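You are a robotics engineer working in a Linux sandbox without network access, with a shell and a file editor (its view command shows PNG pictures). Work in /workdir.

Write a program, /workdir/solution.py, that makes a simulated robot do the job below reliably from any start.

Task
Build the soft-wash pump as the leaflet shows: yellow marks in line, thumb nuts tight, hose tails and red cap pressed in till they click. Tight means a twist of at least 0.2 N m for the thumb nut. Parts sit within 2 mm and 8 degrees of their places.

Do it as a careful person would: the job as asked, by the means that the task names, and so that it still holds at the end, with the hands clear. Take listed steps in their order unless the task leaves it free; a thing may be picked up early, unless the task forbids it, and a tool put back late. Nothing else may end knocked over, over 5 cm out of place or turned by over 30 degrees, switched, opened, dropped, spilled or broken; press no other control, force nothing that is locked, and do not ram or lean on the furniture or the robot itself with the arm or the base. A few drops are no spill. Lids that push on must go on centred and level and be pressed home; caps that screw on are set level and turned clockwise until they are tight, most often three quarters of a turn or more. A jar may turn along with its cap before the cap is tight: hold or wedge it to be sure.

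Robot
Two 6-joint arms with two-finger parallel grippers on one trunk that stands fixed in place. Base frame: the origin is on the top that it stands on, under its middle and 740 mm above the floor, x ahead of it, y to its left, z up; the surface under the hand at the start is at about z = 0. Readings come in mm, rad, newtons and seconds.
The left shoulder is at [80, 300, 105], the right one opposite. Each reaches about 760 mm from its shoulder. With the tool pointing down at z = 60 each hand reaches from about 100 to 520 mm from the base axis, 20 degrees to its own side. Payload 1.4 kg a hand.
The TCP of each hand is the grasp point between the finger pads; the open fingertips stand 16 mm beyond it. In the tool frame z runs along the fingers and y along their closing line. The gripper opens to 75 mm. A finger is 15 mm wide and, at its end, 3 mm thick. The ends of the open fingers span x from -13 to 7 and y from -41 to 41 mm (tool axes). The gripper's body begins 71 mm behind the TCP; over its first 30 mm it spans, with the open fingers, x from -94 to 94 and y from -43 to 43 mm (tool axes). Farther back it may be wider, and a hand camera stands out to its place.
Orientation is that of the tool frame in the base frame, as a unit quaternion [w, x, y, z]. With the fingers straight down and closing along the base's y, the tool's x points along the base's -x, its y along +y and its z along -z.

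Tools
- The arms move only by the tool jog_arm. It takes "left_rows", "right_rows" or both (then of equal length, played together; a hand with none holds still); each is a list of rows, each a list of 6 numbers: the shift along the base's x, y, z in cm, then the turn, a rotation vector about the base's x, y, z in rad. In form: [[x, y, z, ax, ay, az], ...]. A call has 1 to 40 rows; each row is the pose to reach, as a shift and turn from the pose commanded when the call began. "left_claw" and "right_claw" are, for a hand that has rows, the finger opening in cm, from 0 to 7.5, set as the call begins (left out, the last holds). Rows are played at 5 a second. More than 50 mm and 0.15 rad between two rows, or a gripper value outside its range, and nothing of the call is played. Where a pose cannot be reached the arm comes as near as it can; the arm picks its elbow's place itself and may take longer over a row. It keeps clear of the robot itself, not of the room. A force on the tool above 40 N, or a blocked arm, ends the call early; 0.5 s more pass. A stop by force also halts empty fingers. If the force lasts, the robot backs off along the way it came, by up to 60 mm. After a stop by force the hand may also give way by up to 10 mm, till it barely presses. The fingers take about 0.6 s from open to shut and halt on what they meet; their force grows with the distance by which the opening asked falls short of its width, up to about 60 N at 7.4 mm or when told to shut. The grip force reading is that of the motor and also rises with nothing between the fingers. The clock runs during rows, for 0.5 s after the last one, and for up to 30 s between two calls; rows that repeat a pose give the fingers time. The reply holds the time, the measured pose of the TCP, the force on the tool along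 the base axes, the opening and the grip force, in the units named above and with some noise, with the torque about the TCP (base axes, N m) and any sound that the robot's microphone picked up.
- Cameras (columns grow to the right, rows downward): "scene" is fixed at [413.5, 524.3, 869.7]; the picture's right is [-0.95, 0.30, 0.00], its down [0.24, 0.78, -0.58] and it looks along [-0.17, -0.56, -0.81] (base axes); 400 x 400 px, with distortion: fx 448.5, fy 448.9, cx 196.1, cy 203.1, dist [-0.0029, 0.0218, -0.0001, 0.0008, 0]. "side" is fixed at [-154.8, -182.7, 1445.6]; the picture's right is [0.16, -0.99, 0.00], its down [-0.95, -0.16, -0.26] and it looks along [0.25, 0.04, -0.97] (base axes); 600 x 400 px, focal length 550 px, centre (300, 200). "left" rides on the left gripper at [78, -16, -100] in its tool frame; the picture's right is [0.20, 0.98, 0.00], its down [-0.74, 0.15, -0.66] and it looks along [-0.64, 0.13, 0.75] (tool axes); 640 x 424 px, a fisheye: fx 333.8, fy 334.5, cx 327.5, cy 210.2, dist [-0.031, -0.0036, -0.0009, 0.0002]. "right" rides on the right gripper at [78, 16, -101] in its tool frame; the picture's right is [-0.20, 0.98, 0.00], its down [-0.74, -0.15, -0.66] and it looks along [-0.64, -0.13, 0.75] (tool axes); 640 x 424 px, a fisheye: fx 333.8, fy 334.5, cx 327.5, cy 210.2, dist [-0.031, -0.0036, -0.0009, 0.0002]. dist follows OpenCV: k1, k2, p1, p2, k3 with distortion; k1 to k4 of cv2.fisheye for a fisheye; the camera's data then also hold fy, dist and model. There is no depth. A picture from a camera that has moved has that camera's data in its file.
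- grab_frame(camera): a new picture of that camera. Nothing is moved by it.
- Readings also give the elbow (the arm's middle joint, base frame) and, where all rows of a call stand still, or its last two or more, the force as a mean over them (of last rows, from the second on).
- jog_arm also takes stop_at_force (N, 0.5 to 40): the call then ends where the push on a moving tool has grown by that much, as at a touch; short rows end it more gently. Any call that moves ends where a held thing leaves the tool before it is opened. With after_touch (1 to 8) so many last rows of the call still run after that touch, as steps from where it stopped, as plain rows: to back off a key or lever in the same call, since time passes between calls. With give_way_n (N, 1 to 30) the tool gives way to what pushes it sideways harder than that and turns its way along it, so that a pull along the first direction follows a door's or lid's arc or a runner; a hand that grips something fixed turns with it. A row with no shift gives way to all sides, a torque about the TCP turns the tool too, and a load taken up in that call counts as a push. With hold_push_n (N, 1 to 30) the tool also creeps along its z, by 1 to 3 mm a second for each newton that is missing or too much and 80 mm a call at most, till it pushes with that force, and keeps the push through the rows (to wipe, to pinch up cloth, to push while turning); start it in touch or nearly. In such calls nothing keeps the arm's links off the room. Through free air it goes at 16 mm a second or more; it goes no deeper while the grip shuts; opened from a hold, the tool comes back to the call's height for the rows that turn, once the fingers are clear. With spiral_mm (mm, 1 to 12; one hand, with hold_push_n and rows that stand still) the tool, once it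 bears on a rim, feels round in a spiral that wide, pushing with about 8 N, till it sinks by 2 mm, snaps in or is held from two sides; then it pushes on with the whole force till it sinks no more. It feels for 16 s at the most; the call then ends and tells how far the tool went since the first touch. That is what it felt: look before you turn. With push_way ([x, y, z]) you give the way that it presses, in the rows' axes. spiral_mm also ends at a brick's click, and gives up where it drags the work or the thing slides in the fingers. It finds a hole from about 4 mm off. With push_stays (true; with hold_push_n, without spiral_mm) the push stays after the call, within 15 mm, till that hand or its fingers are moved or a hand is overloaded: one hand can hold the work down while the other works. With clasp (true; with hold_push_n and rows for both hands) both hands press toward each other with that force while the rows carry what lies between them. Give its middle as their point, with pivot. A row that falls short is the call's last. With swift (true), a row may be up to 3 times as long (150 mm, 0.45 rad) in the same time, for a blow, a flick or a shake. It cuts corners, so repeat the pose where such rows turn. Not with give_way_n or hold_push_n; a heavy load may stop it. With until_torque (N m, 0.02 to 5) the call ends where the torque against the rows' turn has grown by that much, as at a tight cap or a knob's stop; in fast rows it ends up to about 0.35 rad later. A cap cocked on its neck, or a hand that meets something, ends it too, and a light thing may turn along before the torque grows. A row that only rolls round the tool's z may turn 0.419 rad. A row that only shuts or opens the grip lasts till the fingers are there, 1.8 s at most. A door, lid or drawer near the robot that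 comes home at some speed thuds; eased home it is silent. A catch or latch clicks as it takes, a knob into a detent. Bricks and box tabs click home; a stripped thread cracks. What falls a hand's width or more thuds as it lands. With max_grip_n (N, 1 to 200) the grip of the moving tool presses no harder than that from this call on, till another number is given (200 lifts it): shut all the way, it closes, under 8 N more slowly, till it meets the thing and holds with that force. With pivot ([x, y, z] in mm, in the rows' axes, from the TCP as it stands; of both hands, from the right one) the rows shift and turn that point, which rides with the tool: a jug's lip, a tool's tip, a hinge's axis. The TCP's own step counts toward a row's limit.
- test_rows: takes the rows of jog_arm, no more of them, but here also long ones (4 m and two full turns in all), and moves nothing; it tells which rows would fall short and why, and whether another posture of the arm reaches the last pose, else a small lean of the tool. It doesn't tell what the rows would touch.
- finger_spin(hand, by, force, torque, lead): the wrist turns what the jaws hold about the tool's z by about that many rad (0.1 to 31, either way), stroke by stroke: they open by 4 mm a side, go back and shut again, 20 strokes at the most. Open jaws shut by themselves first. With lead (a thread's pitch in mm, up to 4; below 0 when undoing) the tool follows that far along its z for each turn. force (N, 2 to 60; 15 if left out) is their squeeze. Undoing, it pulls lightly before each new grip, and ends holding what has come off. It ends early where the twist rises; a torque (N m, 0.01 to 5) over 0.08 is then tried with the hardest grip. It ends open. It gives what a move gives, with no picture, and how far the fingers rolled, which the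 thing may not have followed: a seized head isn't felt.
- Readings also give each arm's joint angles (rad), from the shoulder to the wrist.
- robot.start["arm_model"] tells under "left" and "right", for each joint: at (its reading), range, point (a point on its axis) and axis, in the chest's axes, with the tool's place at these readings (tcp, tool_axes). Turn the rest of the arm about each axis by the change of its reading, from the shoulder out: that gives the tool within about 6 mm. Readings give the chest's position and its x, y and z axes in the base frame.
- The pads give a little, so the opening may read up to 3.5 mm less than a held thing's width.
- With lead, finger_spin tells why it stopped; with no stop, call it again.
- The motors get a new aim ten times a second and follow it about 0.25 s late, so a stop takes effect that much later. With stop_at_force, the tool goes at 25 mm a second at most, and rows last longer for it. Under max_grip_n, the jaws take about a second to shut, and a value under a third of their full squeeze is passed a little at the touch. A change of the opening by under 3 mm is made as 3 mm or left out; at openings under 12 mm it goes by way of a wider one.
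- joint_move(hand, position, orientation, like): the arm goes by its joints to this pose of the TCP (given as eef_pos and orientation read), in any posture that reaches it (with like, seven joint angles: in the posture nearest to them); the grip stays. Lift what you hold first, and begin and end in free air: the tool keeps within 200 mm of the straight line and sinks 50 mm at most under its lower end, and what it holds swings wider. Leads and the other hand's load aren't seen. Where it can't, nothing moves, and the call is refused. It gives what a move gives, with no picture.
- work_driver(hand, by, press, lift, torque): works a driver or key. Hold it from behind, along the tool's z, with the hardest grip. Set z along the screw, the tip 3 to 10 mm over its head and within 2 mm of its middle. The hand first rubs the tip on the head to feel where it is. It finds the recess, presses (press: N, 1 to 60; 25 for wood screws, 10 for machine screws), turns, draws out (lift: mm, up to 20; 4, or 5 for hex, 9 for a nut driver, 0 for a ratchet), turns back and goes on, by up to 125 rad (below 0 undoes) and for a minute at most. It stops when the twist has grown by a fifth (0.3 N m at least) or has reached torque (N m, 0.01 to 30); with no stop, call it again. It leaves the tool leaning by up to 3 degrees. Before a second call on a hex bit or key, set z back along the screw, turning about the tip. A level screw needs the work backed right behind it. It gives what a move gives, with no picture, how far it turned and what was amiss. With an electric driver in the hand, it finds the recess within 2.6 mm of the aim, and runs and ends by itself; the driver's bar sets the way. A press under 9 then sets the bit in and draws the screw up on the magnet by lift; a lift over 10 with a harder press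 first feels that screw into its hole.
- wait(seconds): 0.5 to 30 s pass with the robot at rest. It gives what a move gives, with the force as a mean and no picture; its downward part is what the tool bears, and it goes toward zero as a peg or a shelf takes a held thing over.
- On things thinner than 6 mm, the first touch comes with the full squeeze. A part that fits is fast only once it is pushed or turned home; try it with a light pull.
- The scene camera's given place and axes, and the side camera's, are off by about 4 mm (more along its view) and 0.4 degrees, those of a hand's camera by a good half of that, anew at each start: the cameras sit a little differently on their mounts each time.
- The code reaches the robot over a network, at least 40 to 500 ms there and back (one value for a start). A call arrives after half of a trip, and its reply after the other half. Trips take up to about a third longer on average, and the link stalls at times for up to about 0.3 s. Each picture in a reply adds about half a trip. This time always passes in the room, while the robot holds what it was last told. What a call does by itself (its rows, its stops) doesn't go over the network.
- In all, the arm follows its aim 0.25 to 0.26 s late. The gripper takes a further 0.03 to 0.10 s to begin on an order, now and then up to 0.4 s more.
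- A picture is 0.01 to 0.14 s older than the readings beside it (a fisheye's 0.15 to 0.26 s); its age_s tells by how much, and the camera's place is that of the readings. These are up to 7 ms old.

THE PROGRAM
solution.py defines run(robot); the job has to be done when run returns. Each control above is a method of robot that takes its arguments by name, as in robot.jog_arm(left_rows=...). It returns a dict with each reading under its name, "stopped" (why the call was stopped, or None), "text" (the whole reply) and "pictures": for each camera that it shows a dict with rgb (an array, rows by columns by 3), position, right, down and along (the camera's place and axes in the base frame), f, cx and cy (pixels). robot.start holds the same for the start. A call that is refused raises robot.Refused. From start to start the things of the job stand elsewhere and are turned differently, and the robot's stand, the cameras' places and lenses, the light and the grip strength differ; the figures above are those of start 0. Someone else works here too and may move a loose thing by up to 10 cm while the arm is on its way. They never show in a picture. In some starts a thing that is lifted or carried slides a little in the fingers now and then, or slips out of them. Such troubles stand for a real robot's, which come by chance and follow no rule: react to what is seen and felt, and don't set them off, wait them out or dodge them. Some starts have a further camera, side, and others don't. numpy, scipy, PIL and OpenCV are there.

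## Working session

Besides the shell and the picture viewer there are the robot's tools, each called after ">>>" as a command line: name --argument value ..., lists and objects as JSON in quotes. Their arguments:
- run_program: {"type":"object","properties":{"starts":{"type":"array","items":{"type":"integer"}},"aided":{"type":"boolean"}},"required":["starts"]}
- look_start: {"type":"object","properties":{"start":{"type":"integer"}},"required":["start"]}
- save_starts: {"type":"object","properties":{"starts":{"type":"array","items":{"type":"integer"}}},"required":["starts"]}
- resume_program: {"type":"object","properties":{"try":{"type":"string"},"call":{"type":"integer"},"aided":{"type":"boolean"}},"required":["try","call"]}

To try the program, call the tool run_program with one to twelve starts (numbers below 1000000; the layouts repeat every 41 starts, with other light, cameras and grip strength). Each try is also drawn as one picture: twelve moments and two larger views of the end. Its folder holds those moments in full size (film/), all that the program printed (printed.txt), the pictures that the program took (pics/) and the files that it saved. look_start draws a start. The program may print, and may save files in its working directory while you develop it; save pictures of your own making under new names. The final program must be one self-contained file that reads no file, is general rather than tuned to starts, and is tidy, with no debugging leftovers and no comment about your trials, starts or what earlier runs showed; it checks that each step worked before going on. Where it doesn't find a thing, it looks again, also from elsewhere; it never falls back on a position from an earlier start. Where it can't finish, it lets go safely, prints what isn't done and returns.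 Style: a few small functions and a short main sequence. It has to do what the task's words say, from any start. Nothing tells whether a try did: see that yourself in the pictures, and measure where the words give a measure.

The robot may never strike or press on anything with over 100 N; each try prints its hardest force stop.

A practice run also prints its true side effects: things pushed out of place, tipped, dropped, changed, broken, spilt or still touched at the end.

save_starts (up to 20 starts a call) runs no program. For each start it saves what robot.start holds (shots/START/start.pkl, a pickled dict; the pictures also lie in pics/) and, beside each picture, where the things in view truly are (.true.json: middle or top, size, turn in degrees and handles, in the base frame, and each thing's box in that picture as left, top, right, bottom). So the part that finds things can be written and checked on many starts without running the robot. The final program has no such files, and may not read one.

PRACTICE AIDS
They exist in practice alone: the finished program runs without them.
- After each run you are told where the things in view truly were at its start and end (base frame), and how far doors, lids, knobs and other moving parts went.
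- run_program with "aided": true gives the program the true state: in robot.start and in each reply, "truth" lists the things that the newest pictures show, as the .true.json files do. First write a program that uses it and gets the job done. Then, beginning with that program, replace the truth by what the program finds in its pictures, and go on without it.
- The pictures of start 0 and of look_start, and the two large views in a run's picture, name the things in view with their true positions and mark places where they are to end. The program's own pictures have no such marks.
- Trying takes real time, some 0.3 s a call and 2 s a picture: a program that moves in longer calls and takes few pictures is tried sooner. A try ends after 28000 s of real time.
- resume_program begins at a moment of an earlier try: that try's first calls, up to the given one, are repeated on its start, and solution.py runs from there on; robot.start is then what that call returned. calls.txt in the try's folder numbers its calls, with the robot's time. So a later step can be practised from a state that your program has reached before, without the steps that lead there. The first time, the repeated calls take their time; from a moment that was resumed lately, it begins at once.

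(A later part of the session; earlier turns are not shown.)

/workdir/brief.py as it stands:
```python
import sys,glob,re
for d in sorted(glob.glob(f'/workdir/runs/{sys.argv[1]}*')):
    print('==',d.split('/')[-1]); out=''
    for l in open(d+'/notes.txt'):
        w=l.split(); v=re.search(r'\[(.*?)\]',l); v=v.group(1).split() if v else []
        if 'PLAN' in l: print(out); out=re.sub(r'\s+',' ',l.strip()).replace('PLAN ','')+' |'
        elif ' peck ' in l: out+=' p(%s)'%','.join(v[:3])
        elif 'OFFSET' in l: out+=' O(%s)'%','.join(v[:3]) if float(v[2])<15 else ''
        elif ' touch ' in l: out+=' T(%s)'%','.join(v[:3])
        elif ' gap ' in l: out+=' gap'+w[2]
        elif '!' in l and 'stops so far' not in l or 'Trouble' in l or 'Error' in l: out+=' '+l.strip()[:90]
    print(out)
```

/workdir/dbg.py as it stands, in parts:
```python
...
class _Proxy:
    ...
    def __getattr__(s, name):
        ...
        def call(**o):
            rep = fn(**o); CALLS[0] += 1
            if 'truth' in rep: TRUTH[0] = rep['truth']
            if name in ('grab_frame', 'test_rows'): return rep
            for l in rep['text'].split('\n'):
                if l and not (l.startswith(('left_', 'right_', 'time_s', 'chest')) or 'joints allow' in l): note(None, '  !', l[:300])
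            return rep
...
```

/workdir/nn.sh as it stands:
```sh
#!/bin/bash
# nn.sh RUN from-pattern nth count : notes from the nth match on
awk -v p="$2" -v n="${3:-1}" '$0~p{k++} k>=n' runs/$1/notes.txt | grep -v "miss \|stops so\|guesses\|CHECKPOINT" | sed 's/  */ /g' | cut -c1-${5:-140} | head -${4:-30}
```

View /workdir/v/a.png

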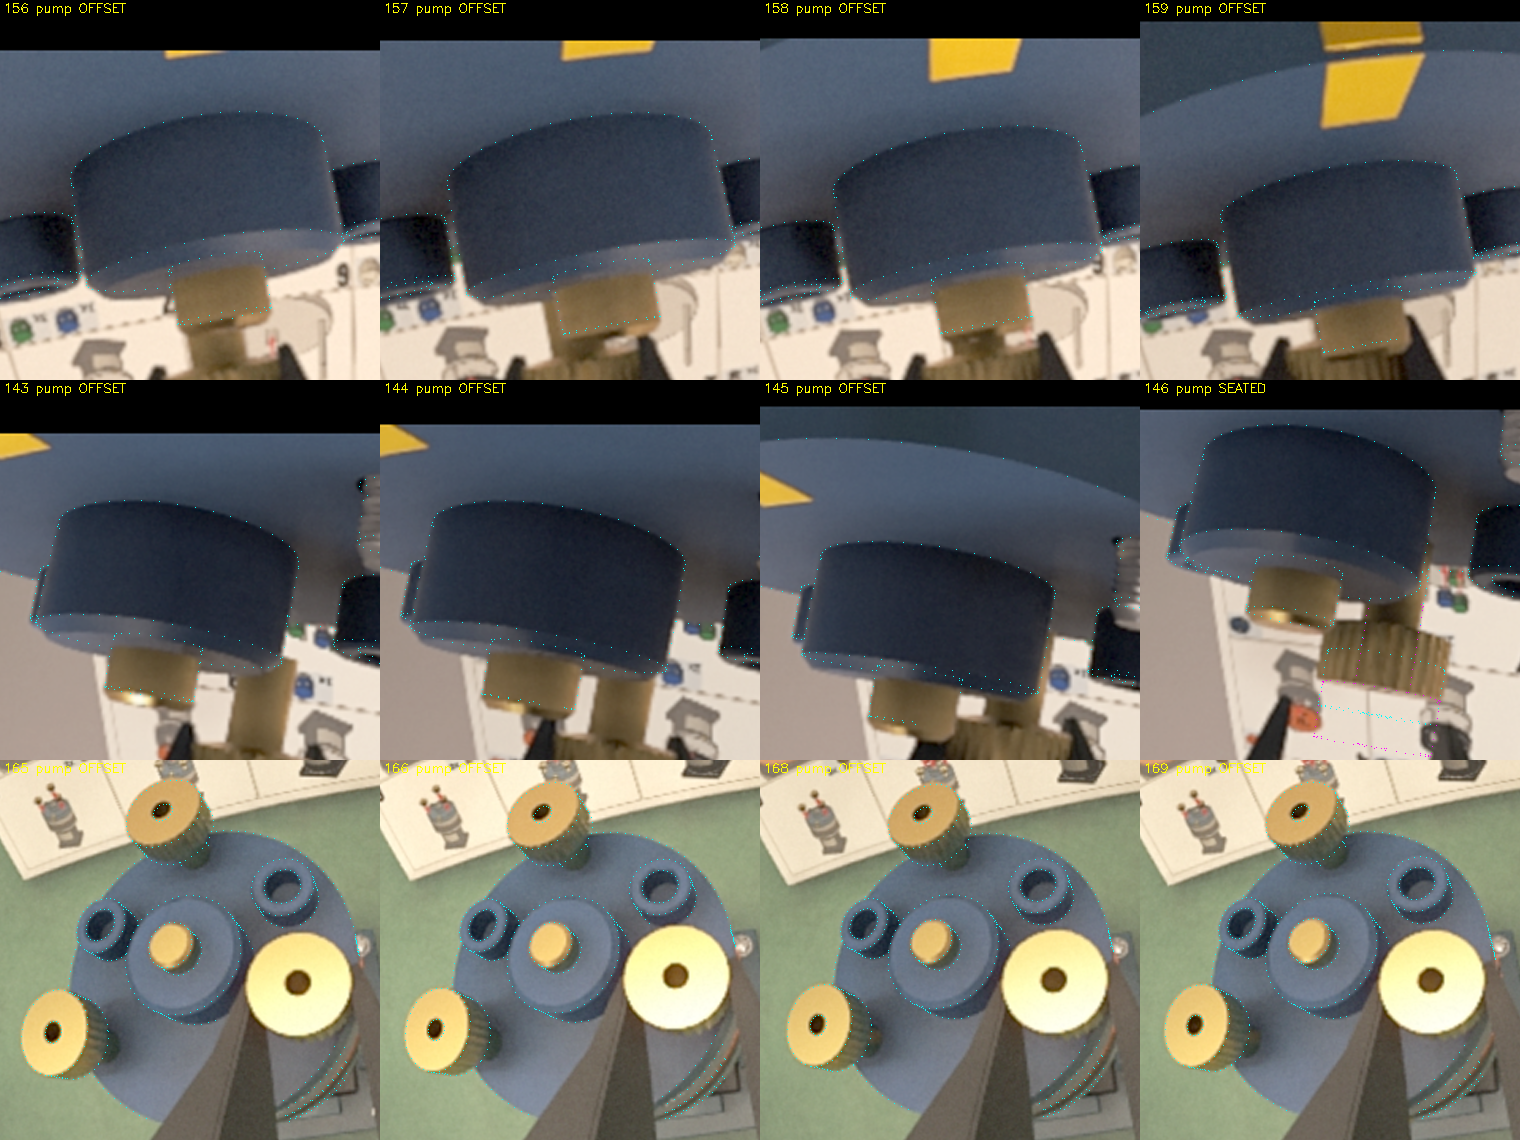

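```bash
cd /workdir && sed -i "s/l.startswith(('left_', 'right_', 'time_s', 'chest'))/l.startswith(('left_', 'right_', 'time_s', 'chest', 'head pan'))/" dbg.py && sed -i '/head pan/d' runs/034*/notes.txt && python3 brief.py 034_start123 | grep housing | cut -c1-330 | head -5; python3 brief.py 034_start127 | grep diaph | cut -c1-400;  python3 brief.py 034_start126 | grep "housing" | cut -c1-400; python3 brief.py 034_start129 | grep "bearing" | cut -c1-400; ./nn.sh 034_start123 "PLAN housing" 1 22
```

```text
c146 housing right [126.3 -73.1 10. ] 0.50 None 1.84 | gap18.90 O(-1.7,0.5,3.) O(-0.1,-0.4,4.9) p(-0.1,-0.9,0.7) O(0.5,-1.,1.6) T(2.5,-0.5,-1.5) p(-0.8,-0.8,-0.4) p(-0.8,-0.2,-0.3) p(-1.3,-1.1,-0.3) O(-0.9,-1.2,-0.1) T(-0.2,0.,0.1) p(0.2,-2.,-0.3) p(-1.7,-0.1,-0.3) p(-0.7,-1.,-0.3) p(-0.6,-0.4,-0.4) p(-2.1,-1.,-0.2) O(-1.5,-1.,0
c208 housing right [150. -15. 10.] 0.40 None 1.32 | gap18.20 O(-1.9,1.,3.7) O(-1.8,-0.2,6.8) p(-2.,-0.1,2.5) O(-1.,-0.1,2.3) T(3.4,0.1,-2.2) p(-0.7,-0.7,-0.2) p(-1.6,-0.7,-0.5) p(-2.2,-1.8,-0.4) O(-1.5,-1.,-1.4) T(-2.,-0.,1.3) p(0.5,0.2,0.4) p(-2.4,-0.2,0.1) p(-0.5,-0.5,0.1) p(-1.4,0.8,-0.) p(-2.6,-1.2,-0.) O(-2.7,-1.4,0.5) T(0.
c269 housing right [150. -15. 10.] 0.40 None 1.32 | gap17.80 O(-2.5,2.1,4.2) O(-1.7,-1.3,4.7) p(-0.,-0.6,1.9) O(0.9,-0.5,2.6) T(3.8,0.,-2.4) p(-0.1,-0.6,0.1) p(-0.1,-0.,-0.1) p(-0.4,-1.7,0.2) O(-0.2,-1.4,0.1) T(0.2,0.,-0.1) p(-0.1,0.3,-0.2) p(-1.8,-0.7,-0.2) p(-0.2,-0.4,-0.5) p(-0.2,0.1,-0.6) p(-1.8,-1.6,-0.9) O(-0.8,-0.9,-1.7) 
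c330 housing right [150. -15. 10.] 0.40 None 1.32 | gap17.80 O(-1.5,1.8,5.4) O(-0.8,-0.3,5.3) p(-1.3,-1.,2.4) O(-0.2,-1.,2.6) T(3.8,-0.,-2.4) p(-0.4,-1.3,-0.5) p(-1.4,-1.1,-0.3) p(-1.2,-1.5,-0.6) O(-0.9,-1.9,-1.1) T(-1.6,0.,1.) p(-0.4,0.2,0.5) p(-2.7,-1.4,0.4) p(-0.4,-1.4,0.3) p(-0.9,-0.7,0.1) p(-3.,-1.5,0.4) O(-2.3,-1.6,0.4) T(
c391 housing right [150. -15. 10.] 0.40 None 1.32 | gap17.80 O(-2.5,2.3,5.) O(-1.6,-1.6,5.) p(0.2,-0.6,1.8) O(1.1,-0.5,2.5) T(3.7,0.,-2.3) p(0.3,-1.2,-0.1) p(-0.,0.6,0.2) p(-0.9,-0.8,0.1) O(-0.4,-0.8,-0.8) T(-1.1,-0.,0.7) p(0.8,-0.2,-0.3) p(-1.6,-0.5,-0.3) p(0.4,-0.7,-0.5) p(0.4,0.8,-0.4) p(-1.,-0.5,0.1) O(-1.2,0.3,0.7) T(1.,0.,
c175 diaphragm left [383.9 528.3 7.8] 0.40 None 3.90 | gap14.60 O(0.1,1.3,6.7) O(-1.8,-0.8,4.6) p(0.3,0.2,1.3) O(0.6,0.3,1.4) T(1.7,-0.4,-1.3) p(0.6,1.1,-0.4) p(-0.5,0.7,-0.1) p(-1.2,-0.6,-0.3) O(-0.5,-0.4,-0.1) T(-0.1,0.,0.1) p(0.8,-0.2,-0.1) p(-1.4,-0.5,-0.) p(0.2,-1.4,-0.3) p(0.4,1.,-0.2) p(-1.3,0.2,-0.2) O(-1.5,-0.3,-0.2) T(-0.2,0.,0.2) p(1.,-1.3,0.1) p(-0.,0.8,0.) p(-1.1,-1.,-0.1) p(1.7,-0.1,
c236 diaphragm left [210. 0. 7.8] 0.40 None 3.94 | gap14.60 O(0.7,0.6,7.1) O(-0.5,-1.4,5.5) p(-0.9,-0.4,1.4) O(-0.4,-1.4,1.3) T(1.6,-0.7,-1.3) p(0.6,-0.,-0.5) p(0.3,-0.2,-0.7) p(-1.3,-0.6,-0.8) O(-1.4,-0.9,-0.4) T(-0.5,0.2,0.4) p(0.6,-0.8,0.) p(-1.2,-0.1,0.3) p(-0.7,-1.,0.) p(0.6,0.1,0.1) p(-1.2,0.3,0.3) O(-0.6,-0.5,0.) T(0.,-0.,-0.) p(1.6,-0.9,-0.5) p(0.8,0.6,-0.3) p(-0.4,-0.7,-0.4) p(2.,-1.6,-0.
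c299 diaphragm left [210. 0. 7.8] 0.40 None 3.94 | gap14.60 O(-2.4,1.6,4.8) O(0.1,-1.1,5.7) p(-0.1,0.,1.1) O(0.3,0.3,1.3) T(1.5,-0.7,-1.3) p(-0.1,-0.7,-0.2) p(-0.2,0.6,-0.4) p(-0.3,0.4,-0.3) O(0.3,-0.5,-0.6) T(-0.7,0.3,0.6) p(1.2,0.3,0.1) p(-1.,1.7,-0.1) p(0.5,-0.9,-0.1) p(0.6,1.2,0.) p(-1.4,0.,0.) O(-0.7,0.1,0.3) T(0.4,-0.2,-0.3) p(1.7,-0.5,-0.1) p(-0.3,1.2,-0.2) p(-1.,-1.3,-0.2) p(2.,-0.3,-0.3) 
c358 diaphragm left [210. 0. 7.8] 0.40 None 3.94 | gap14.60 O(-0.9,1.1,6.3) O(0.2,-0.6,4.7) p(-0.1,-0.4,1.1) O(0.2,-0.8,1.2) T(1.4,-0.7,-1.2) p(-0.5,0.,-0.7) p(-0.1,0.4,-0.7) p(-1.4,-0.2,-0.5) O(-1.2,-0.6,-0.3) T(-0.4,0.2,0.3) p(0.1,-0.5,-0.) p(-1.1,1.1,-0.) p(0.4,-1.2,-0.1) p(0.4,0.,-0.) p(-2.2,0.6,-0.2) O(-2.1,0.3,-0.1) T(-0.1,0.,0.1) p(1.,-0.8,0.1) p(-0.4,1.8,0.3) p(-1.8,-0.5,-0.) p(1.5,-0.,0.1
c417 diaphragm left [210. 0. 7.8] 0.40 None 3.94 | gap14.60 O(-1.3,-1.7,6.3) O(1.3,0.5,4.3) p(-0.5,0.1,-5.3) O(-0.1,-0.1,-19.8) O(-0.,-0.2,-19.8) p(0.1,0.2,2.) p(-0.4,0.6,-4.8) O(-0.6,0.2,-49.9)
c145 housing right [136. 172.3 10. ] 0.70 None 2.01 | gap18.20 O(-0.4,-0.9,5.) O(-1.2,-0.3,-0.1) p(-1.3,0.4,-8.) O(-1.4,-0.2,-19.) O(-1.5,-0.2,-19.) p(-0.7,0.1,4.2) p(-1.8,0.6,4.3) p(-1.3,-0.1,1.7) O(-1.4,0.4,1.5) T(2.9,1.,-1.3) p(1.9,0.8,3.3) p(-0.5,-1.1,2.9) p(-0.,-0.7,2.8) p(0.9,1.4,0.5) p(-1.2,-1.2,2.6) O(0.4,-1.4,3.1) T(6.3,2.,-2.7) p(2.,0.8,-0.1) p(-1.3,0.2,-0.2) p(0.6,-1.3,-0.5) p(2.1,2.1,-
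c210 housing left [195. 45. 10.] 0.50 None 1.59 | gap18.70 O(-3.2,-1.3,1.8) O(-0.5,1.7,5.9) p(-0.1,0.3,-5.9) O(0.2,0.3,-69.1)
c111 bearing right [235.5 -62.6 6. ] 0.75 None 3.23 | gap30.20 O(-0.5,0.3,0.5) p(0.3,0.6,-2.3) O(0.4,0.8,-1.9) T(-1.4,-1.9,1.2) p(-1.1,-0.5,1.1) p(-0.8,-1.3,0.5) p(-1.6,-0.6,-0.4) O(-1.,-1.,-0.2) T(-0.2,-0.2,0.2) p(-0.4,-0.1,2.3) p(-2.,-0.8,-2.2) p(-0.4,-1.2,1.7) p(-1.7,-0.,1.6) p(-1.1,-1.6,-1.7) O(-1.,-1.1,-2.) T(-1.5,-2.,1.3) p(2.3,4.,3.9) p(0.,1.9,3.9) p(1.8,0.2,3.6) p(1.3,3.2,4.2) p(-0.1,0.6,3
c173 bearing right [210. 0. 6.] 0.75 None 3.20 | gap30.20 O(0.4,-1.3,0.7) p(-0.6,-0.3,-3.5) O(0.4,0.1,-10.6)
c146 PLAN housing right [126.3 -73.1 10. ] 0.50 None 1.84
c152 #44 INSPECT housing housing [-0.8 0.1 1.2] 8.49 0.96 0.70
c152 #44 locate housing [ 0. 0.1 0. 0.2 -0.2 0.1] sh 0.83/338
c155 #45 locate housing [ 0.1 -0.1 0.2 -0.1 0.2 0. ] sh 0.81/672
c159 #46 locate housing [-0. 0.1 0. 0. -0.1 -0.1] sh 0.82/992
c160 gap 18.90 18 60.00
c162 #47 held [ 0.2 -1.1 -0.3 -0.4 -0.2 -0.2] sh 0.81/305 sh 0.81/305
c162 best tool 0.42
c165 #48 held [-0. 0. 0. -0.1 0. -0. ] sh 0.83/305 sh 0.83/305
c165 #48 pump [-0.5 -1.9 -0.3 0.1 -0.2 -0.3] sh 0.70/304
c165 #48 OFFSET housing [-1.7 0.5 3. ] [-1.1 1.5 0.7] [ 0.7 1.5 -0.2]
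c168 #49 pump [-0.4 -2.2 -0. 0. 0. -0.4] sh 0.72/336
c168 #49 OFFSET housing [-0.1 -0.4 4.9] [ 0. -0.3 -0.1] [1.2 1.7 0.5]
c169 peck [-0.1 -0.9 0.7] [-0.6 0.4 0. ] [1.9 2.2 5.1]
c170 #50 pump [-0.6 -2. -0.5 0. -0. -0.2] sh 0.73/323
c170 #50 OFFSET housing [ 0.5 -1. 1.6] [ 0.4 -0.9 -0.1] [1.9 2.2 5.1]
c170 touch [ 2.5 -0.5 -1.5]
c171 peck [-0.8 -0.8 -0.4] [-0.3 -0.1 0. ] [-0.6 -0.3 1.9]
c172 peck [-0.8 -0.2 -0.3] [-0.4 0.8 0. ] [1.6 0.6 2.2]
c173 peck [-1.3 -1.1 -0.3] [-1.4 0.3 0. ] [1.5 2.7 3.5]
c174 #51 pump [-0.6 -1.8 -0.4 0.1 -0.2 -0.2] sh 0.72/308
c174 #51 OFFSET housing [-0.9 -1.2 -0.1] [ 0.1 -0.2 -0.1] [1.5 2.7 3.5]
```

```bash
cd /workdir && for r in 128 127 130 132 133; do echo == $r; awk '/strokes/{printf "\n%s %s n%s p%s: ",$1,$3,$4,$5} / stroke /{printf "%s ",$4}' runs/034_start$r/notes.txt | cut -c1-260; echo; done; ./nn.sh 034_start125 "PLAN piston" 2 8;  grep -B8 -A6 "row 1" runs/034_start129/notes.txt | cut -c1-150 | grep -v "miss\|guess"; tail -5 runs/034_start129/notes.txt | cut -c1-150; grep -c "best tool 1000" runs/034_start129/notes.txt; grep -B9 -A12 "sits badly" runs/034_start124/notes.txt | cut -c1-150 | grep -v "miss\|guess"
```

```text
== 128

c519 left n13 p0.88: 0.11 0.06 0.10 0.05 0.04 0.10 0.05 0.08 0.10 0.07 0.09 0.00 0.10 0.08 0.08 0.09 0.06 0.10 0.13 0.28 0.29 
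c602 left n13 p1.00: 0.02 0.03 0.02 0.05 0.02 0.06 0.07 0.05 0.04 0.03 -0.01 0.08 0.06 0.01 0.02 0.06 0.02 0.04 0.13 0.22 0.14 0.20 0.22 0.16 0.26 0.19 0.23 0.20 0.21 
c670 left n13 p1.00: 0.29 0.30 0.28 0.26 0.27 0.27 0.24 0.20 0.24 0.20 0.17 0.17 0.15 0.18 0.17 0.10 0.17 0.17 0.18 0.18 0.24 0.23 0.30 0.26 0.20 0.29 0.27 0.27 0.29 
c737 left n13 p1.00: 0.23 0.20 0.23 0.30 0.29 0.37 0.35 0.34 0.36 0.33 0.39 0.28 0.37 0.37 0.38 0.38 0.37 0.45 0.31 0.33 0.37 0.31 0.35 0.36 0.36 0.38 0.39 0.39 0.36 

== 127

c813 left n13 p0.88: 0.04 0.08 0.09 0.09 0.06 0.04 0.12 0.05 0.07 0.10 0.06 0.07 0.01 0.05 0.07 0.06 0.06 0.07 0.32 0.32 
c895 left n11 p0.75: 0.04 0.05 0.06 0.05 0.00 0.07 0.02 0.06 0.01 0.04 0.07 0.04 0.06 0.11 0.04 0.06 0.11 0.03 0.08 0.06 0.05 0.14 0.36 0.42 
c1007 left n13 p0.88: 0.01 0.07 0.03 0.04 0.06 0.04 0.02 0.00 0.02 0.04 0.04 0.08 0.03 0.06 0.01 0.00 -0.01 -0.01 0.22 0.18 0.25 0.28 

== 130

c520 left n13 p0.88: 0.06 0.03 0.03 0.11 0.02 0.06 0.06 0.14 0.08 0.09 0.07 0.02 0.09 0.07 0.02 0.05 0.04 0.09 0.19 0.22 0.24 0.32 0.30 
c625 left n11 p0.62: 0.08 0.01 0.04 0.01 0.05 0.05 0.05 0.05 0.05 0.06 0.04 0.06 0.02 0.00 0.03 0.03 0.05 0.03 0.08 0.05 0.09 0.28 0.32 
c715 left n13 p0.75: 0.04 0.05 0.12 0.04 0.07 0.03 0.06 0.06 0.01 0.01 0.06 0.06 0.06 0.03 0.05 0.04 0.04 0.03 0.27 0.23 

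== 132

c516 left n13 p0.75: 0.03 0.06 0.08 0.08 0.09 0.01 0.06 0.07 0.06 0.02 0.10 0.09 0.09 0.04 0.08 0.07 0.07 0.04 0.19 0.30 0.32 
c599 left n11 p0.62: 0.06 0.06 0.11 0.11 0.10 0.07 0.09 0.06 0.09 0.07 0.07 0.08 0.07 0.09 0.07 0.05 0.11 0.08 0.10 0.04 0.02 0.17 0.32 0.29 
c688 left n13 p0.62: 0.08 0.08 0.06 0.03 0.09 0.00 0.01 0.06 0.07 0.06 0.06 0.04 0.03 0.06 0.08 0.03 0.03 0.05 0.28 0.26 

== 133

c534 left n13 p0.75: 0.07 0.03 0.10 0.06 -0.01 0.03 0.11 0.07 0.04 0.06 0.06 0.06 0.02 0.02 0.07 0.04 0.04 0.07 0.29 0.28 
c613 left n11 p0.62: 0.06 0.05 0.06 0.03 0.03 0.06 0.09 0.07 0.11 0.06 0.06 0.06 0.05 0.05 0.05 0.02 0.06 0.06 0.05 0.09 0.05 0.16 0.28 0.30 
c721 left n13 p0.75: 0.02 
c733 left n13 p0.75: 0.03 
c744 left n13 p0.75: 0.05 

c248 PLAN piston left [ 169.4 -307.6 7.8] 0.75 None 6.35
c252 ! left hand out of reach, approached as far as the arm can: row 37 (row 37: the arm would meet the other arm; short by 18.0 mm and 0.08
c253 ! left hand out of reach, approached as far as the arm can: row 11 (row 11: the arm would meet the other arm; short by 14.0 mm and 0.07
c254 ! left hand out of reach, approached as far as the arm can: row 2 (row 2: the arm would meet the other arm; short by 5.0 mm and 0.017 r
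c254 TROUBLE the left arm found no free way
c257 PLAN piston left [ 169.4 -307.6 7.8] 0.75 None 6.35
c260 ! left hand out of reach, approached as far as the arm can: row 9 (row 9: the arm would meet the other arm; short by 25.0 mm and 0.122 
c261 ! left hand out of reach, approached as far as the arm can: row 11 (row 11: the arm would meet the other arm; short by 23.0 mm and 0.10
c378 #98 pump [-0.7 -0.6  1.   0.3 -0.1  0.5] sh 0.77/191
c378 #98 OFFSET plate [-0.2  0.3  6.4] [ 0.3 -0.2 -0.5] [-1.9  1.  -3.4]
c378 CHECKPOINT hover7
c379 peck [-0.3  0.2 -5.3] [-0.7  0.2  0. ] [ 1.6 -1.8  0.8]
c384 #99 pump [-0.6 -0.4  0.1  0.4 -0.3  0.3] sh 0.79/299
c384 #99 OFFSET plate [  0.2  -0.6 -38. ] [-0.8 -1.1 -0. ] [ 3.  -2.1  5.8]
c385 #100 pump [-0.6 -0.4  0.1  0.4 -0.2  0.3] sh 0.80/299
c385 #100 OFFSET plate [  0.2  -0.6 -37.9] [-0.8 -1.2 -0. ] [ 3.  -2.1  5.8]
c385 TROUBLE row 1 steps farther than a row can; nothing moved
c386 best tool 0.06
c395 PLAN plate left [150.  60.  15.] 0.40 None 5.20
c400 #101 INSPECT plate plate [-0.9 -0.5  0.7] -0.19 0.87 1.00
c400 #101 locate plate [-0.   0.   0.   0.1  0.1 -0.2] sh 0.87/351
c403 #102 locate plate [-0.1 -0.1  0.2  0.2  0.2  0. ] sh 0.83/719
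--
c664   ! left hand out of reach, approached as far as the arm can: row 29 (row 29: the arm can't take that pose from this posture; short by 6.0 mm and
c665   ! left hand out of reach, approached as far as the arm can: row 3 (row 3: joint 4 at its end (1 is at the shoulder); short by 7.0 mm and 0.052 
c666   ! left hand out of reach, approached as far as the arm can: row 2 (row 2: joint 4 at its end (1 is at the shoulder); short by 19.0 mm and 0.07 
c666 best tool 1000.00
c666 best tool 1000.00
c666 best tool 1000.00
c666 best tool 1000.00
c666 best tool 3.22
c667   ! left hand out of reach, approached as far as the arm can: row 1 (row 1: joint 4 at its end (1 is at the shoulder); short by 8.0 mm and 0.035 
c668   ! left hand out of reach, approached as far as the arm can: row 1 (row 1: joint 4 at its end (1 is at the shoulder); short by 7.0 mm and 0.035 
c669   ! left hand out of reach, approached as far as the arm can: row 1 (row 1: joint 4 at its end (1 is at the shoulder); short by 7.0 mm and 0.035 
c669 best tool 0.47
c670   ! left hand out of reach, approached as far as the arm can: row 1 (row 1: joint 4 at its end (1 is at the shoulder); short by 7.0 mm and 0.035 
c671   ! left hand out of reach, approached as far as the arm can: row 1 (row 1: joint 4 at its end (1 is at the shoulder); short by 7.0 mm and 0.035 
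c672   ! left hand out of reach, approached as far as the arm can: row 1 (row 1: joint 4 at its end (1 is at the shoulder); short by 7.0 mm and 0.035 
c672 best tool 1000.00
c672 best tool 1000.00
c672 best tool 1000.00
c672 best tool 1000.00
c672 best tool 1.81
c673   ! left hand out of reach, approached as far as the arm can: row 1 (row 1: joint 4 at its end (1 is at the shoulder); short by 9.0 mm and 0.035 
c674   ! left hand out of reach, approached as far as the arm can: row 1 (row 1: joint 4 at its end (1 is at the shoulder); short by 5.0 mm and 0.035 
c675   ! left hand out of reach, approached as far as the arm can: row 1 (row 1: joint 4 at its end (1 is at the shoulder); short by 9.0 mm and 0.035 
c675 best tool 0.43
c676   ! left hand out of reach, approached as far as the arm can: row 1 (row 1: joint 4 at its end (1 is at the shoulder); short by 11.0 mm and 0.035
c677   ! left hand out of reach, approached as far as the arm can: row 1 (row 1: joint 4 at its end (1 is at the shoulder); short by 12.0 mm and 0.052
c678   ! left hand out of reach, approached as far as the arm can: row 1 (row 1: joint 4 at its end (1 is at the shoulder); short by 11.0 mm and 0.035
c678 best tool 1000.00
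c678 best tool 1000.00
c678 best tool 1000.00
c678 best tool 0.56
c679   ! left hand out of reach, approached as far as the arm can: row 2 (row 2: joint 4 at its end (1 is at the shoulder); short by 16.0 mm and 0.07 
c680   ! left hand out of reach, approached as far as the arm can: row 2 (row 2: joint 4 at its end (1 is at the shoulder); short by 16.0 mm and 0.07 
c681   ! left hand out of reach, approached as far as the arm can: row 2 (row 2: joint 4 at its end (1 is at the shoulder); short by 16.0 mm and 0.07 
c681 best tool 0.17
c682   ! left hand out of reach, approached as far as the arm can: row 1 (row 1: joint 4 at its end (1 is at the shoulder); short by 6.0 mm and 0.035 
c683   ! left hand out of reach, approached as far as the arm can: row 1 (row 1: joint 4 at its end (1 is at the shoulder); short by 6.0 mm and 0.035 
c684   ! left hand out of reach, approached as far as the arm can: row 1 (row 1: joint 4 at its end (1 is at the shoulder); short by 6.0 mm and 0.035 
c684 best tool 0.08
c685   ! left hand out of reach, approached as far as the arm can: row 1 (row 1: joint 4 at its end (1 is at the shoulder); short by 11.0 mm and 0.052
c686   ! left hand out of reach, approached as far as the arm can: row 1 (row 1: joint 4 at its end (1 is at the shoulder); short by 11.0 mm and 0.052
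c687   ! left hand out of reach, approached as far as the arm can: row 1 (row 1: joint 4 at its end (1 is at the shoulder); short by 11.0 mm and 0.052
c687 best tool 0.05
c688   ! left hand out of reach, approached as far as the arm can: row 1 (row 1: joint 4 at its end (1 is at the shoulder); short by 11.0 mm and 0.052
c689   ! left hand out of reach, approached as far as the arm can: row 1 (row 1: joint 4 at its end (1 is at the shoulder); short by 11.0 mm and 0.052
c690   ! left hand out of reach, approached as far as the arm can: row 1 (row 1: joint 4 at its end (1 is at the shoulder); short by 11.0 mm and 0.052
c690 best tool 0.07
c691   ! left hand out of reach, approached as far as the arm can: row 1 (row 1: joint 4 at its end (1 is at the shoulder); short by 11.0 mm and 0.052
c692   ! left hand out of reach, approached as far as the arm can: row 1 (row 1: joint 4 at its end (1 is at the shoulder); short by 11.0 mm and 0.052
c693   ! left hand out of reach, approached as far as the arm can: row 1 (row 1: joint 4 at its end (1 is at the shoulder); short by 10.0 mm and 0.052
c693 best tool 3.07
c694   ! left hand out of reach, approached as far as the arm can: row 1 (row 1: joint 4 at its end (1 is at the shoulder); short by 11.0 mm and 0.052
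c695   ! left hand out of reach, approached as far as the arm can: row 1 (row 1: joint 4 at its end (1 is at the shoulder); short by 12.0 mm and 0.052
c696   ! left hand out of reach, approached as far as the arm can: row 1 (row 1: joint 4 at its end (1 is at the shoulder); short by 10.0 mm and 0.052
c696 best tool 1000.00
c696 best tool 1000.00
c696 best tool 1.29
c697   ! left hand out of reach, approached as far as the arm can: row 1 (row 1: joint 4 at its end (1 is at the shoulder); short by 11.0 mm and 0.052
c698   ! left hand out of reach, approached as far as the arm can: row 1 (row 1: joint 4 at its end (1 is at the shoulder); short by 11.0 mm and 0.052
c699   ! left hand out of reach, approached as far as the arm can: row 1 (row 1: joint 4 at its end (1 is at the shoulder); short by 11.0 mm and 0.052
c699 best tool 0.39
c700   ! left hand out of reach, approached as far as the arm can: row 1 (row 1: joint 4 at its end (1 is at the shoulder); short by 11.0 mm and 0.052
c701   ! left hand out of reach, approached as far as the arm can: row 1 (row 1: joint 4 at its end (1 is at the shoulder); short by 11.0 mm and 0.052
c702   ! left hand out of reach, approached as far as the arm can: row 1 (row 1: joint 4 at its end (1 is at the shoulder); short by 11.0 mm and 0.052
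c702 best tool 0.20
c703   ! left hand out of reach, approached as far as the arm can: row 1 (row 1: joint 4 at its end (1 is at the shoulder); short by 11.0 mm and 0.052
c704   ! left hand out of reach, approached as far as the arm can: row 1 (row 1: joint 4 at its end (1 is at the shoulder); short by 11.0 mm and 0.052
c705   ! left hand out of reach, approached as far as the arm can: row 1 (row 1: joint 4 at its end (1 is at the shoulder); short by 11.0 mm and 0.052
c705 best tool 0.23
c706   ! left hand out of reach, approached as far as the arm can: row 1 (row 1: joint 4 at its end (1 is at the shoulder); short by 11.0 mm and 0.052
c707   ! left hand out of reach, approached as far as the arm can: row 1 (row 1: joint 4 at its end (1 is at the shoulder); short by 11.0 mm and 0.052
c708   ! left hand out of reach, approached as far as the arm can: row 1 (row 1: joint 4 at its end (1 is at the shoulder); short by 11.0 mm and 0.052
c708 best tool 0.45
c709   ! left hand out of reach, approached as far as the arm can: row 1 (row 1: joint 4 at its end (1 is at the shoulder); short by 11.0 mm and 0.052
c710   ! left hand out of reach, approached as far as the arm can: row 1 (row 1: joint 4 at its end (1 is at the shoulder); short by 11.0 mm and 0.052
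c711   ! left hand out of reach, approached as far as the arm can: row 1 (row 1: joint 4 at its end (1 is at the shoulder); short by 11.0 mm and 0.052
c711 best tool 1000.00
c711 best tool 1000.00
c711 best tool 1.10
c712   ! left hand out of reach, approached as far as the arm can: row 1 (row 1: joint 4 at its end (1 is at the shoulder); short by 6.0 mm and 0.035 
c713   ! left hand out of reach, approached as far as the arm can: row 1 (row 1: joint 4 at its end (1 is at the shoulder); short by 6.0 mm and 0.035 
c714   ! left hand out of reach, approached as far as the arm can: row 1 (row 1: joint 4 at its end (1 is at the shoulder); short by 5.0 mm and 0.035 
c714 best tool 0.82
c715   ! left hand out of reach, approached as far as the arm can: row 1 (row 1: joint 4 at its end (1 is at the shoulder); short by 8.0 mm and 0.035 
c716   ! left hand out of reach, approached as far as the arm can: row 1 (row 1: joint 4 at its end (1 is at the shoulder); short by 8.0 mm and 0.035 
c717   ! left hand out of reach, approached as far as the arm can: row 1 (row 1: joint 4 at its end (1 is at the shoulder); short by 8.0 mm and 0.035 
c717 best tool 1000.00
c717 best tool 1000.00
c717 best tool 1.21
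c718   ! left hand out of reach, approached as far as the arm can: row 1 (row 1: joint 4 at its end (1 is at the shoulder); short by 8.0 mm and 0.035 
c719   ! left hand out of reach, approached as far as the arm can: row 1 (row 1: joint 4 at its end (1 is at the shoulder); short by 8.0 mm and 0.035 
c720   ! left hand out of reach, approached as far as the arm can: row 1 (row 1: joint 4 at its end (1 is at the shoulder); short by 9.0 mm and 0.035 
c720 best tool 0.04
c721   ! left hand out of reach, approached as far as the arm can: row 1 (row 1: joint 4 at its end (1 is at the shoulder); short by 11.0 mm and 0.052
c722   ! left hand out of reach, approached as far as the arm can: row 1 (row 1: joint 4 at its end (1 is at the shoulder); short by 11.0 mm and 0.052
c723   ! left hand out of reach, approached as far as the arm can: row 1 (row 1: joint 4 at its end (1 is at the shoulder); short by 11.0 mm and 0.052
c723 best tool 0.06
c724   ! left hand out of reach, approached as far as the arm can: row 1 (row 1: joint 4 at its end (1 is at the shoulder); short by 11.0 mm and 0.052
c725   ! left hand out of reach, approached as far as the arm can: row 1 (row 1: joint 4 at its end (1 is at the shoulder); short by 11.0 mm and 0.052
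c726   ! left hand out of reach, approached as far as the arm can: row 1 (row 1: joint 4 at its end (1 is at the shoulder); short by 11.0 mm and 0.052
c726 best tool 0.10
c727   ! left hand out of reach, approached as far as the arm can: row 1 (row 1: joint 4 at its end (1 is at the shoulder); short by 11.0 mm and 0.052
c728   ! left hand out of reach, approached as far as the arm can: row 1 (row 1: joint 4 at its end (1 is at the shoulder); short by 11.0 mm and 0.052
c729   ! left hand out of reach, approached as far as the arm can: row 1 (row 1: joint 4 at its end (1 is at the shoulder); short by 11.0 mm and 0.052
c729 best tool 0.21
c730   ! left hand out of reach, approached as far as the arm can: row 1 (row 1: joint 4 at its end (1 is at the shoulder); short by 11.0 mm and 0.052
c731   ! left hand out of reach, approached as far as the arm can: row 1 (row 1: joint 4 at its end (1 is at the shoulder); short by 11.0 mm and 0.052
c732   ! left hand out of reach, approached as far as the arm can: row 1 (row 1: joint 4 at its end (1 is at the shoulder); short by 11.0 mm and 0.052
< truncated lines 165-346 >
...l 1000.00
c822 best tool 1000.00
c822 best tool 1000.00
c822 best tool 1000.00
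--
c822 best tool 1000.00
c822 best tool 1000.00
c822 best tool 1000.00
c822 best tool 1000.00
c822 best tool 1000.00
c822 best tool 1000.00
c822 best tool 1000.00
c822 best tool 0.14
c823   ! left hand out of reach, approached as far as the arm can: row 1 (row 1: joint 4 at its end (1 is at the shoulder); short by 11.0 mm and 0.052
c824   ! left hand out of reach, approached as far as the arm can: row 1 (row 1: joint 4 at its end (1 is at the shoulder); short by 12.0 mm and 0.052
c825   ! left hand out of reach, approached as far as the arm can: row 1 (row 1: joint 4 at its end (1 is at the shoulder); short by 11.0 mm and 0.052
c825 best tool 0.23
c826   ! left hand out of reach, approached as far as the arm can: row 1 (row 1: joint 4 at its end (1 is at the shoulder); short by 11.0 mm and 0.052
c827   ! left hand out of reach, approached as far as the arm can: row 1 (row 1: joint 4 at its end (1 is at the shoulder); short by 11.0 mm and 0.052
c828   ! left hand out of reach, approached as far as the arm can: row 1 (row 1: joint 4 at its end (1 is at the shoulder); short by 12.0 mm and 0.052
c828 best tool 1.42
c829   ! left hand out of reach, approached as far as the arm can: row 1 (row 1: joint 4 at its end (1 is at the shoulder); short by 11.0 mm and 0.052
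c830   ! left hand out of reach, approached as far as the arm can: row 1 (row 1: joint 4 at its end (1 is at the shoulder); short by 11.0 mm and 0.052
c831   ! left hand out of reach, approached as far as the arm can: row 1 (row 1: joint 4 at its end (1 is at the shoulder); short by 11.0 mm and 0.052
c831 best tool 1000.00
c831 best tool 1000.00
c831 best tool 1000.00
c831 best tool 0.45
c832   ! left hand out of reach, approached as far as the arm can: row 1 (row 1: joint 4 at its end (1 is at the shoulder); short by 11.0 mm and 0.052
c833   ! left hand out of reach, approached as far as the arm can: row 1 (row 1: joint 4 at its end (1 is at the shoulder); short by 11.0 mm and 0.052
c834   ! left hand out of reach, approached as far as the arm can: row 1 (row 1: joint 4 at its end (1 is at the shoulder); short by 11.0 mm and 0.052
c834 best tool 0.18
c835   ! left hand out of reach, approached as far as the arm can: row 1 (row 1: joint 4 at its end (1 is at the shoulder); short by 11.0 mm and 0.052
c836   ! left hand out of reach, approached as far as the arm can: row 1 (row 1: joint 4 at its end (1 is at the shoulder); short by 11.0 mm and 0.052
c837   ! left hand out of reach, approached as far as the arm can: row 1 (row 1: joint 4 at its end (1 is at the shoulder); short by 11.0 mm and 0.052
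c837 best tool 0.14
c838   ! left hand out of reach, approached as far as the arm can: row 1 (row 1: joint 4 at its end (1 is at the shoulder); short by 11.0 mm and 0.052
c839   ! left hand out of reach, approached as far as the arm can: row 1 (row 1: joint 4 at its end (1 is at the shoulder); short by 11.0 mm and 0.052
c840   ! left hand out of reach, approached as far as the arm can: row 1 (row 1: joint 4 at its end (1 is at the shoulder); short by 11.0 mm and 0.052
c840 best tool 0.86
c841   ! left hand out of reach, approached as far as the arm can: row 1 (row 1: joint 4 at its end (1 is at the shoulder); short by 11.0 mm and 0.052
c842   ! left hand out of reach, approached as far as the arm can: row 1 (row 1: joint 4 at its end (1 is at the shoulder); short by 11.0 mm and 0.052
c843   ! left hand out of reach, approached as far as the arm can: row 1 (row 1: joint 4 at its end (1 is at the shoulder); short by 11.0 mm and 0.052
c843 best tool 1000.00
c843 best tool 0.28
c844   ! left hand out of reach, approached as far as the arm can: row 1 (row 1: joint 4 at its end (1 is at the shoulder); short by 11.0 mm and 0.052
c845   ! left hand out of reach, approached as far as the arm can: row 1 (row 1: joint 4 at its end (1 is at the shoulder); short by 11.0 mm and 0.052
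c846   ! left hand out of reach, approached as far as the arm can: row 1 (row 1: joint 4 at its end (1 is at the shoulder); short by 11.0 mm and 0.052
c846 best tool 1000.00
c846 best tool 1000.00
c846 best tool 1000.00
c846 best tool 1000.00
c846 best tool 1000.00
c846 best tool 1000.00
--
c846 best tool 1000.00
c846 best tool 1000.00
c846 best tool 1000.00
c846 best tool 1000.00
c846 best tool 1000.00
c846 best tool 1000.00
c846 best tool 1000.00
c846 best tool 2.05
c847   ! left hand out of reach, approached as far as the arm can: row 1 (row 1: joint 4 at its end (1 is at the shoulder); short by 11.0 mm and 0.052
c848   ! left hand out of reach, approached as far as the arm can: row 1 (row 1: joint 4 at its end (1 is at the shoulder); short by 11.0 mm and 0.052
c849   ! left hand out of reach, approached as far as the arm can: row 1 (row 1: joint 4 at its end (1 is at the shoulder); short by 11.0 mm and 0.052
c849 best tool 1000.00
c849 best tool 1000.00
c849 best tool 1000.00
c849 best tool 1.54
c850   ! left hand out of reach, approached as far as the arm can: row 1 (row 1: joint 4 at its end (1 is at the shoulder); short by 11.0 mm and 0.052
c851   ! left hand out of reach, approached as far as the arm can: row 1 (row 1: joint 4 at its end (1 is at the shoulder); short by 11.0 mm and 0.052
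c852   ! left hand out of reach, approached as far as the arm can: row 1 (row 1: joint 4 at its end (1 is at the shoulder); short by 10.0 mm and 0.052
c852 best tool 1000.00
c852 best tool 1000.00
c852 best tool 1000.00
c852 best tool 1000.00
c852 best tool 1000.00
c852 best tool 1000.00
c852 best tool 1000.00
c853   ! left hand out of reach, approached as far as the arm can: row 2 (row 2: joint 4 at its end (1 is at the shoulder); short by 3.0 mm and 0.035 
c853 best tool 1000.00
c853 best tool 1000.00
c853 best tool 1.20
c854   ! left hand out of reach, approached as far as the arm can: row 1 (row 1: joint 4 at its end (1 is at the shoulder); short by 11.0 mm and 0.052
c855   ! left hand out of reach, approached as far as the arm can: row 1 (row 1: joint 4 at its end (1 is at the shoulder); short by 11.0 mm and 0.052
c856   ! left hand out of reach, approached as far as the arm can: row 1 (row 1: joint 4 at its end (1 is at the shoulder); short by 11.0 mm and 0.052
c856 best tool 1000.00
c856 best tool 1000.00
c856 best tool 1000.00
c856 best tool 1000.00
c856 best tool 3.22
c857   ! left hand out of reach, approached as far as the arm can: row 1 (row 1: joint 4 at its end (1 is at the shoulder); short by 12.0 mm and 0.052
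c858   ! left hand out of reach, approached as far as the arm can: row 1 (row 1: joint 4 at its end (1 is at the shoulder); short by 11.0 mm and 0.052
c859   ! left hand out of reach, approached as far as the arm can: row 1 (row 1: joint 4 at its end (1 is at the shoulder); short by 11.0 mm and 0.052
c859 best tool 0.47
c860   ! left hand out of reach, approached as far as the arm can: row 1 (row 1: joint 4 at its end (1 is at the shoulder); short by 11.0 mm and 0.052
c861   ! left hand out of reach, approached as far as the arm can: row 1 (row 1: joint 4 at its end (1 is at the shoulder); short by 11.0 mm and 0.052
c862   ! left hand out of reach, approached as far as the arm can: row 1 (row 1: joint 4 at its end (1 is at the shoulder); short by 11.0 mm and 0.052
c862 best tool 1000.00
c862 best tool 1000.00
c862 best tool 1000.00
c862 best tool 1000.00
c862 best tool 1.81
c863   ! left hand out of reach, approached as far as the arm can: row 1 (row 1: joint 4 at its end (1 is at the shoulder); short by 11.0 mm and 0.052
c864   ! left hand out of reach, approached as far as the arm can: row 1 (row 1: joint 4 at its end (1 is at the shoulder); short by 11.0 mm and 0.052
c865   ! left hand out of reach, approached as far as the arm can: row 1 (row 1: joint 4 at its end (1 is at the shoulder); short by 11.0 mm and 0.052
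c865 best tool 0.43
c866   ! left hand out of reach, approached as far as the arm can: row 1 (row 1: joint 4 at its end (1 is at the shoulder); short by 11.0 mm and 0.052
c867   ! left hand out of reach, approached as far as the arm can: row 1 (row 1: joint 4 at its end (1 is at the shoulder); short by 11.0 mm and 0.052
c868   ! left hand out of reach, approached as far as the arm can: row 1 (row 1: joint 4 at its end (1 is at the shoulder); short by 11.0 mm and 0.052
c868 best tool 1000.00
c868 best tool 1000.00
c868 best tool 1000.00
c868 best tool 0.56
c869   ! left hand out of reach, approached as far as the arm can: row 1 (row 1: joint 4 at its end (1 is at the shoulder); short by 11.0 mm and 0.052
c870   ! left hand out of reach, approached as far as the arm can: row 1 (row 1: joint 4 at its end (1 is at the shoulder); short by 11.0 mm and 0.052
c871   ! left hand out of reach, approached as far as the arm can: row 1 (row 1: joint 4 at its end (1 is at the shoulder); short by 11.0 mm and 0.052
c871 best tool 0.17
c872   ! left hand out of reach, approached as far as the arm can: row 1 (row 1: joint 4 at its end (1 is at the shoulder); short by 11.0 mm and 0.052
c873   ! left hand out of reach, approached as far as the arm can: row 1 (row 1: joint 4 at its end (1 is at the shoulder); short by 11.0 mm and 0.052
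c874   ! left hand out of reach, approached as far as the arm can: row 1 (row 1: joint 4 at its end (1 is at the shoulder); short by 10.0 mm and 0.052
c874 best tool 0.08
c875   ! left hand out of reach, approached as far as the arm can: row 1 (row 1: joint 4 at its end (1 is at the shoulder); short by 11.0 mm and 0.052
c876   ! left hand out of reach, approached as far as the arm can: row 1 (row 1: joint 4 at its end (1 is at the shoulder); short by 11.0 mm and 0.052
c877   ! left hand out of reach, approached as far as the arm can: row 1 (row 1: joint 4 at its end (1 is at the shoulder); short by 11.0 mm and 0.052
c877 best tool 0.05
c878   ! left hand out of reach, approached as far as the arm can: row 1 (row 1: joint 4 at its end (1 is at the shoulder); short by 12.0 mm and 0.035
c879   ! left hand out of reach, approached as far as the arm can: row 1 (row 1: joint 4 at its end (1 is at the shoulder); short by 12.0 mm and 0.035
c880   ! left hand out of reach, approached as far as the arm can: row 1 (row 1: joint 4 at its end (1 is at the shoulder); short by 11.0 mm and 0.052
c880 best tool 0.07
c881   ! left hand out of reach, approached as far as the arm can: row 1 (row 1: joint 4 at its end (1 is at the shoulder); short by 13.0 mm and 0.052
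c882   ! left hand out of reach, approached as far as the arm can: row 1 (row 1: joint 4, 6 at its end (1 is at the shoulder); short by 12.0 mm and 0.
c883   ! left hand out of reach, approached as far as the arm can: row 1 (row 1: joint 4 at its end (1 is at the shoulder); short by 12.0 mm and 0.035
c883 best tool 3.07
c884   ! left hand out of reach, approached as far as the arm can: row 1 (row 1: joint 4 at its end (1 is at the shoulder); short by 12.0 mm and 0.035
c885   ! left hand out of reach, approached as far as the arm can: row 1 (row 1: joint 4, 6 at its end (1 is at the shoulder); short by 11.0 mm and 0.
c886   ! left hand out of reach, approached as far as the arm can: row 1 (row 1: joint 4 at its end (1 is at the shoulder); short by 12.0 mm and 0.052
c886 best tool 1000.00
c886 best tool 1000.00
c886 best tool 1.29
c887   ! left hand out of reach, approached as far as the arm can: row 1 (row 1: joint 4, 6 at its end (1 is at the shoulder); short by 11.0 mm and 0.
c888   ! left hand out of reach, approached as far as the arm can: row 1 (row 1: joint 4 at its end (1 is at the shoulder); short by 10.0 mm and 0.052
c889   ! left hand out of reach, approached as far as the arm can: row 1 (row 1: joint 4 at its end (1 is at the shoulder); short by 11.0 mm and 0.052
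c889 best tool 0.39
c890   ! left hand out of reach, approached as far as the arm can: row 1 (row 1: joint 4 at its end (1 is at the shoulder); short by 11.0 mm and 0.052
c891   ! left hand out of reach, approached as far as the arm can: row 1 (row 1: joint 4 at its end (1 is at the shoulder); short by 11.0 mm and 0.052
c892   ! left hand out of reach, approached as far as the arm can: row 1 (row 1: joint 4 at its end (1 is at the shoulder); short by 11.0 mm and 0.052
c892 best tool 0.20
c893   ! left hand out of reach, approached as far as the arm can: row 1 (row 1: joint 4 at its end (1 is at the shoulder); short by 10.0 mm and 0.052
c894   ! left hand out of reach, approached as far as the arm can: row 1 (row 1: joint 4 at its end (1 is at the shoulder); short by 10.0 mm and 0.052
c895   ! left hand out of reach, approached as far as the arm can: row 1 (row 1: joint 4 at its end (1 is at the shoulder); short by 11.0 mm and 0.052
c895 best tool 0.23
c896   ! left hand out of reach, approached as far as the arm can: row 1 (row 1: joint 4 at its end (1 is at the shoulder); short by 11.0 mm and 0.052
c897   ! left hand out of reach, approached as far as the arm can: row 1 (row 1: joint 4 at its end (1 is at the shoulder); short by 10.0 mm and 0.052
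c898   ! left hand out of reach, approached as far as the arm can: row 1 (row 1: joint 4 at its end (1 is at the shoulder); short by 10.0 mm and 0.052
c898 best tool 0.45
c899   ! left hand out of reach, approached as far as the arm can: row 1 (row 1: joint 4, 6 at its end (1 is at the shoulder); short by 10.0 mm and 0.
c900   ! left hand out of reach, approached as far as the arm can: row 1 (row 1: joint 4, 6 at its end (1 is at the shoulder); short by 11.0 mm and 0.
c901   ! left hand out of reach, approached as far as the arm can: row 1 (row 1: joint 4, 6 at its end (1 is at the shoulder); short by 6.0 mm and 0.0
c901 best tool 1000.00
c901 best tool 1000.00
c901 best tool 1.10
c900   ! left hand out of reach, approached as far as the arm can: row 1 (row 1: joint 4, 6 at its end (1 is at the shoulder); short by 11.0 mm and 0.
c901   ! left hand out of reach, approached as far as the arm can: row 1 (row 1: joint 4, 6 at its end (1 is at the shoulder); short by 6.0 mm and 0.0
c901 best tool 1000.00
c901 best tool 1000.00
c901 best tool 1.10
162
c280 #78 locate piston [ 0.5 -0.  -0.3 -0.1 -0.6  0.8] sh 0.74/182
c289 #79 locate piston [-0.7  0.5  1.   0.2 -0.4  1.3] sh 0.71/277
c290 gap 16.50 17.80 52.50
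c292 #80 held [-0.3 -0.2 -0.1 -0.1  0.1  0. ] sh 0.58/65 sh 0.58/65
c292 best tool 1000.00
c292 TROUBLE the piston sits badly in the fingers
c294 best tool 0.02
c302 PLAN piston right [ 475.7 -248.9    7.8] 0.38 None 5.53
c307 #81 INSPECT piston piston [ 0.5  0.4 -2.4] 0.00 0.85 0.95
c307 #81 locate piston [ 0.  -0.  -0.6  0.4 -0.2  0.2] sh 0.85/89
c310 #82 locate piston [-0.1 -0.2  0.3  0.3 -0.2 -0.1] sh 0.57/182
c314 #83 locate piston [-0.3  0.1  0.4  0.5 -0.   0.8] sh 0.50/277
c315 gap 16.20 17.80 51.60
c317 #84 held [-0.5 -0.3 -0.3  0.1  0.2 -0. ] sh 0.45/62 sh 0.48/62
c317 best tool 1.50
```

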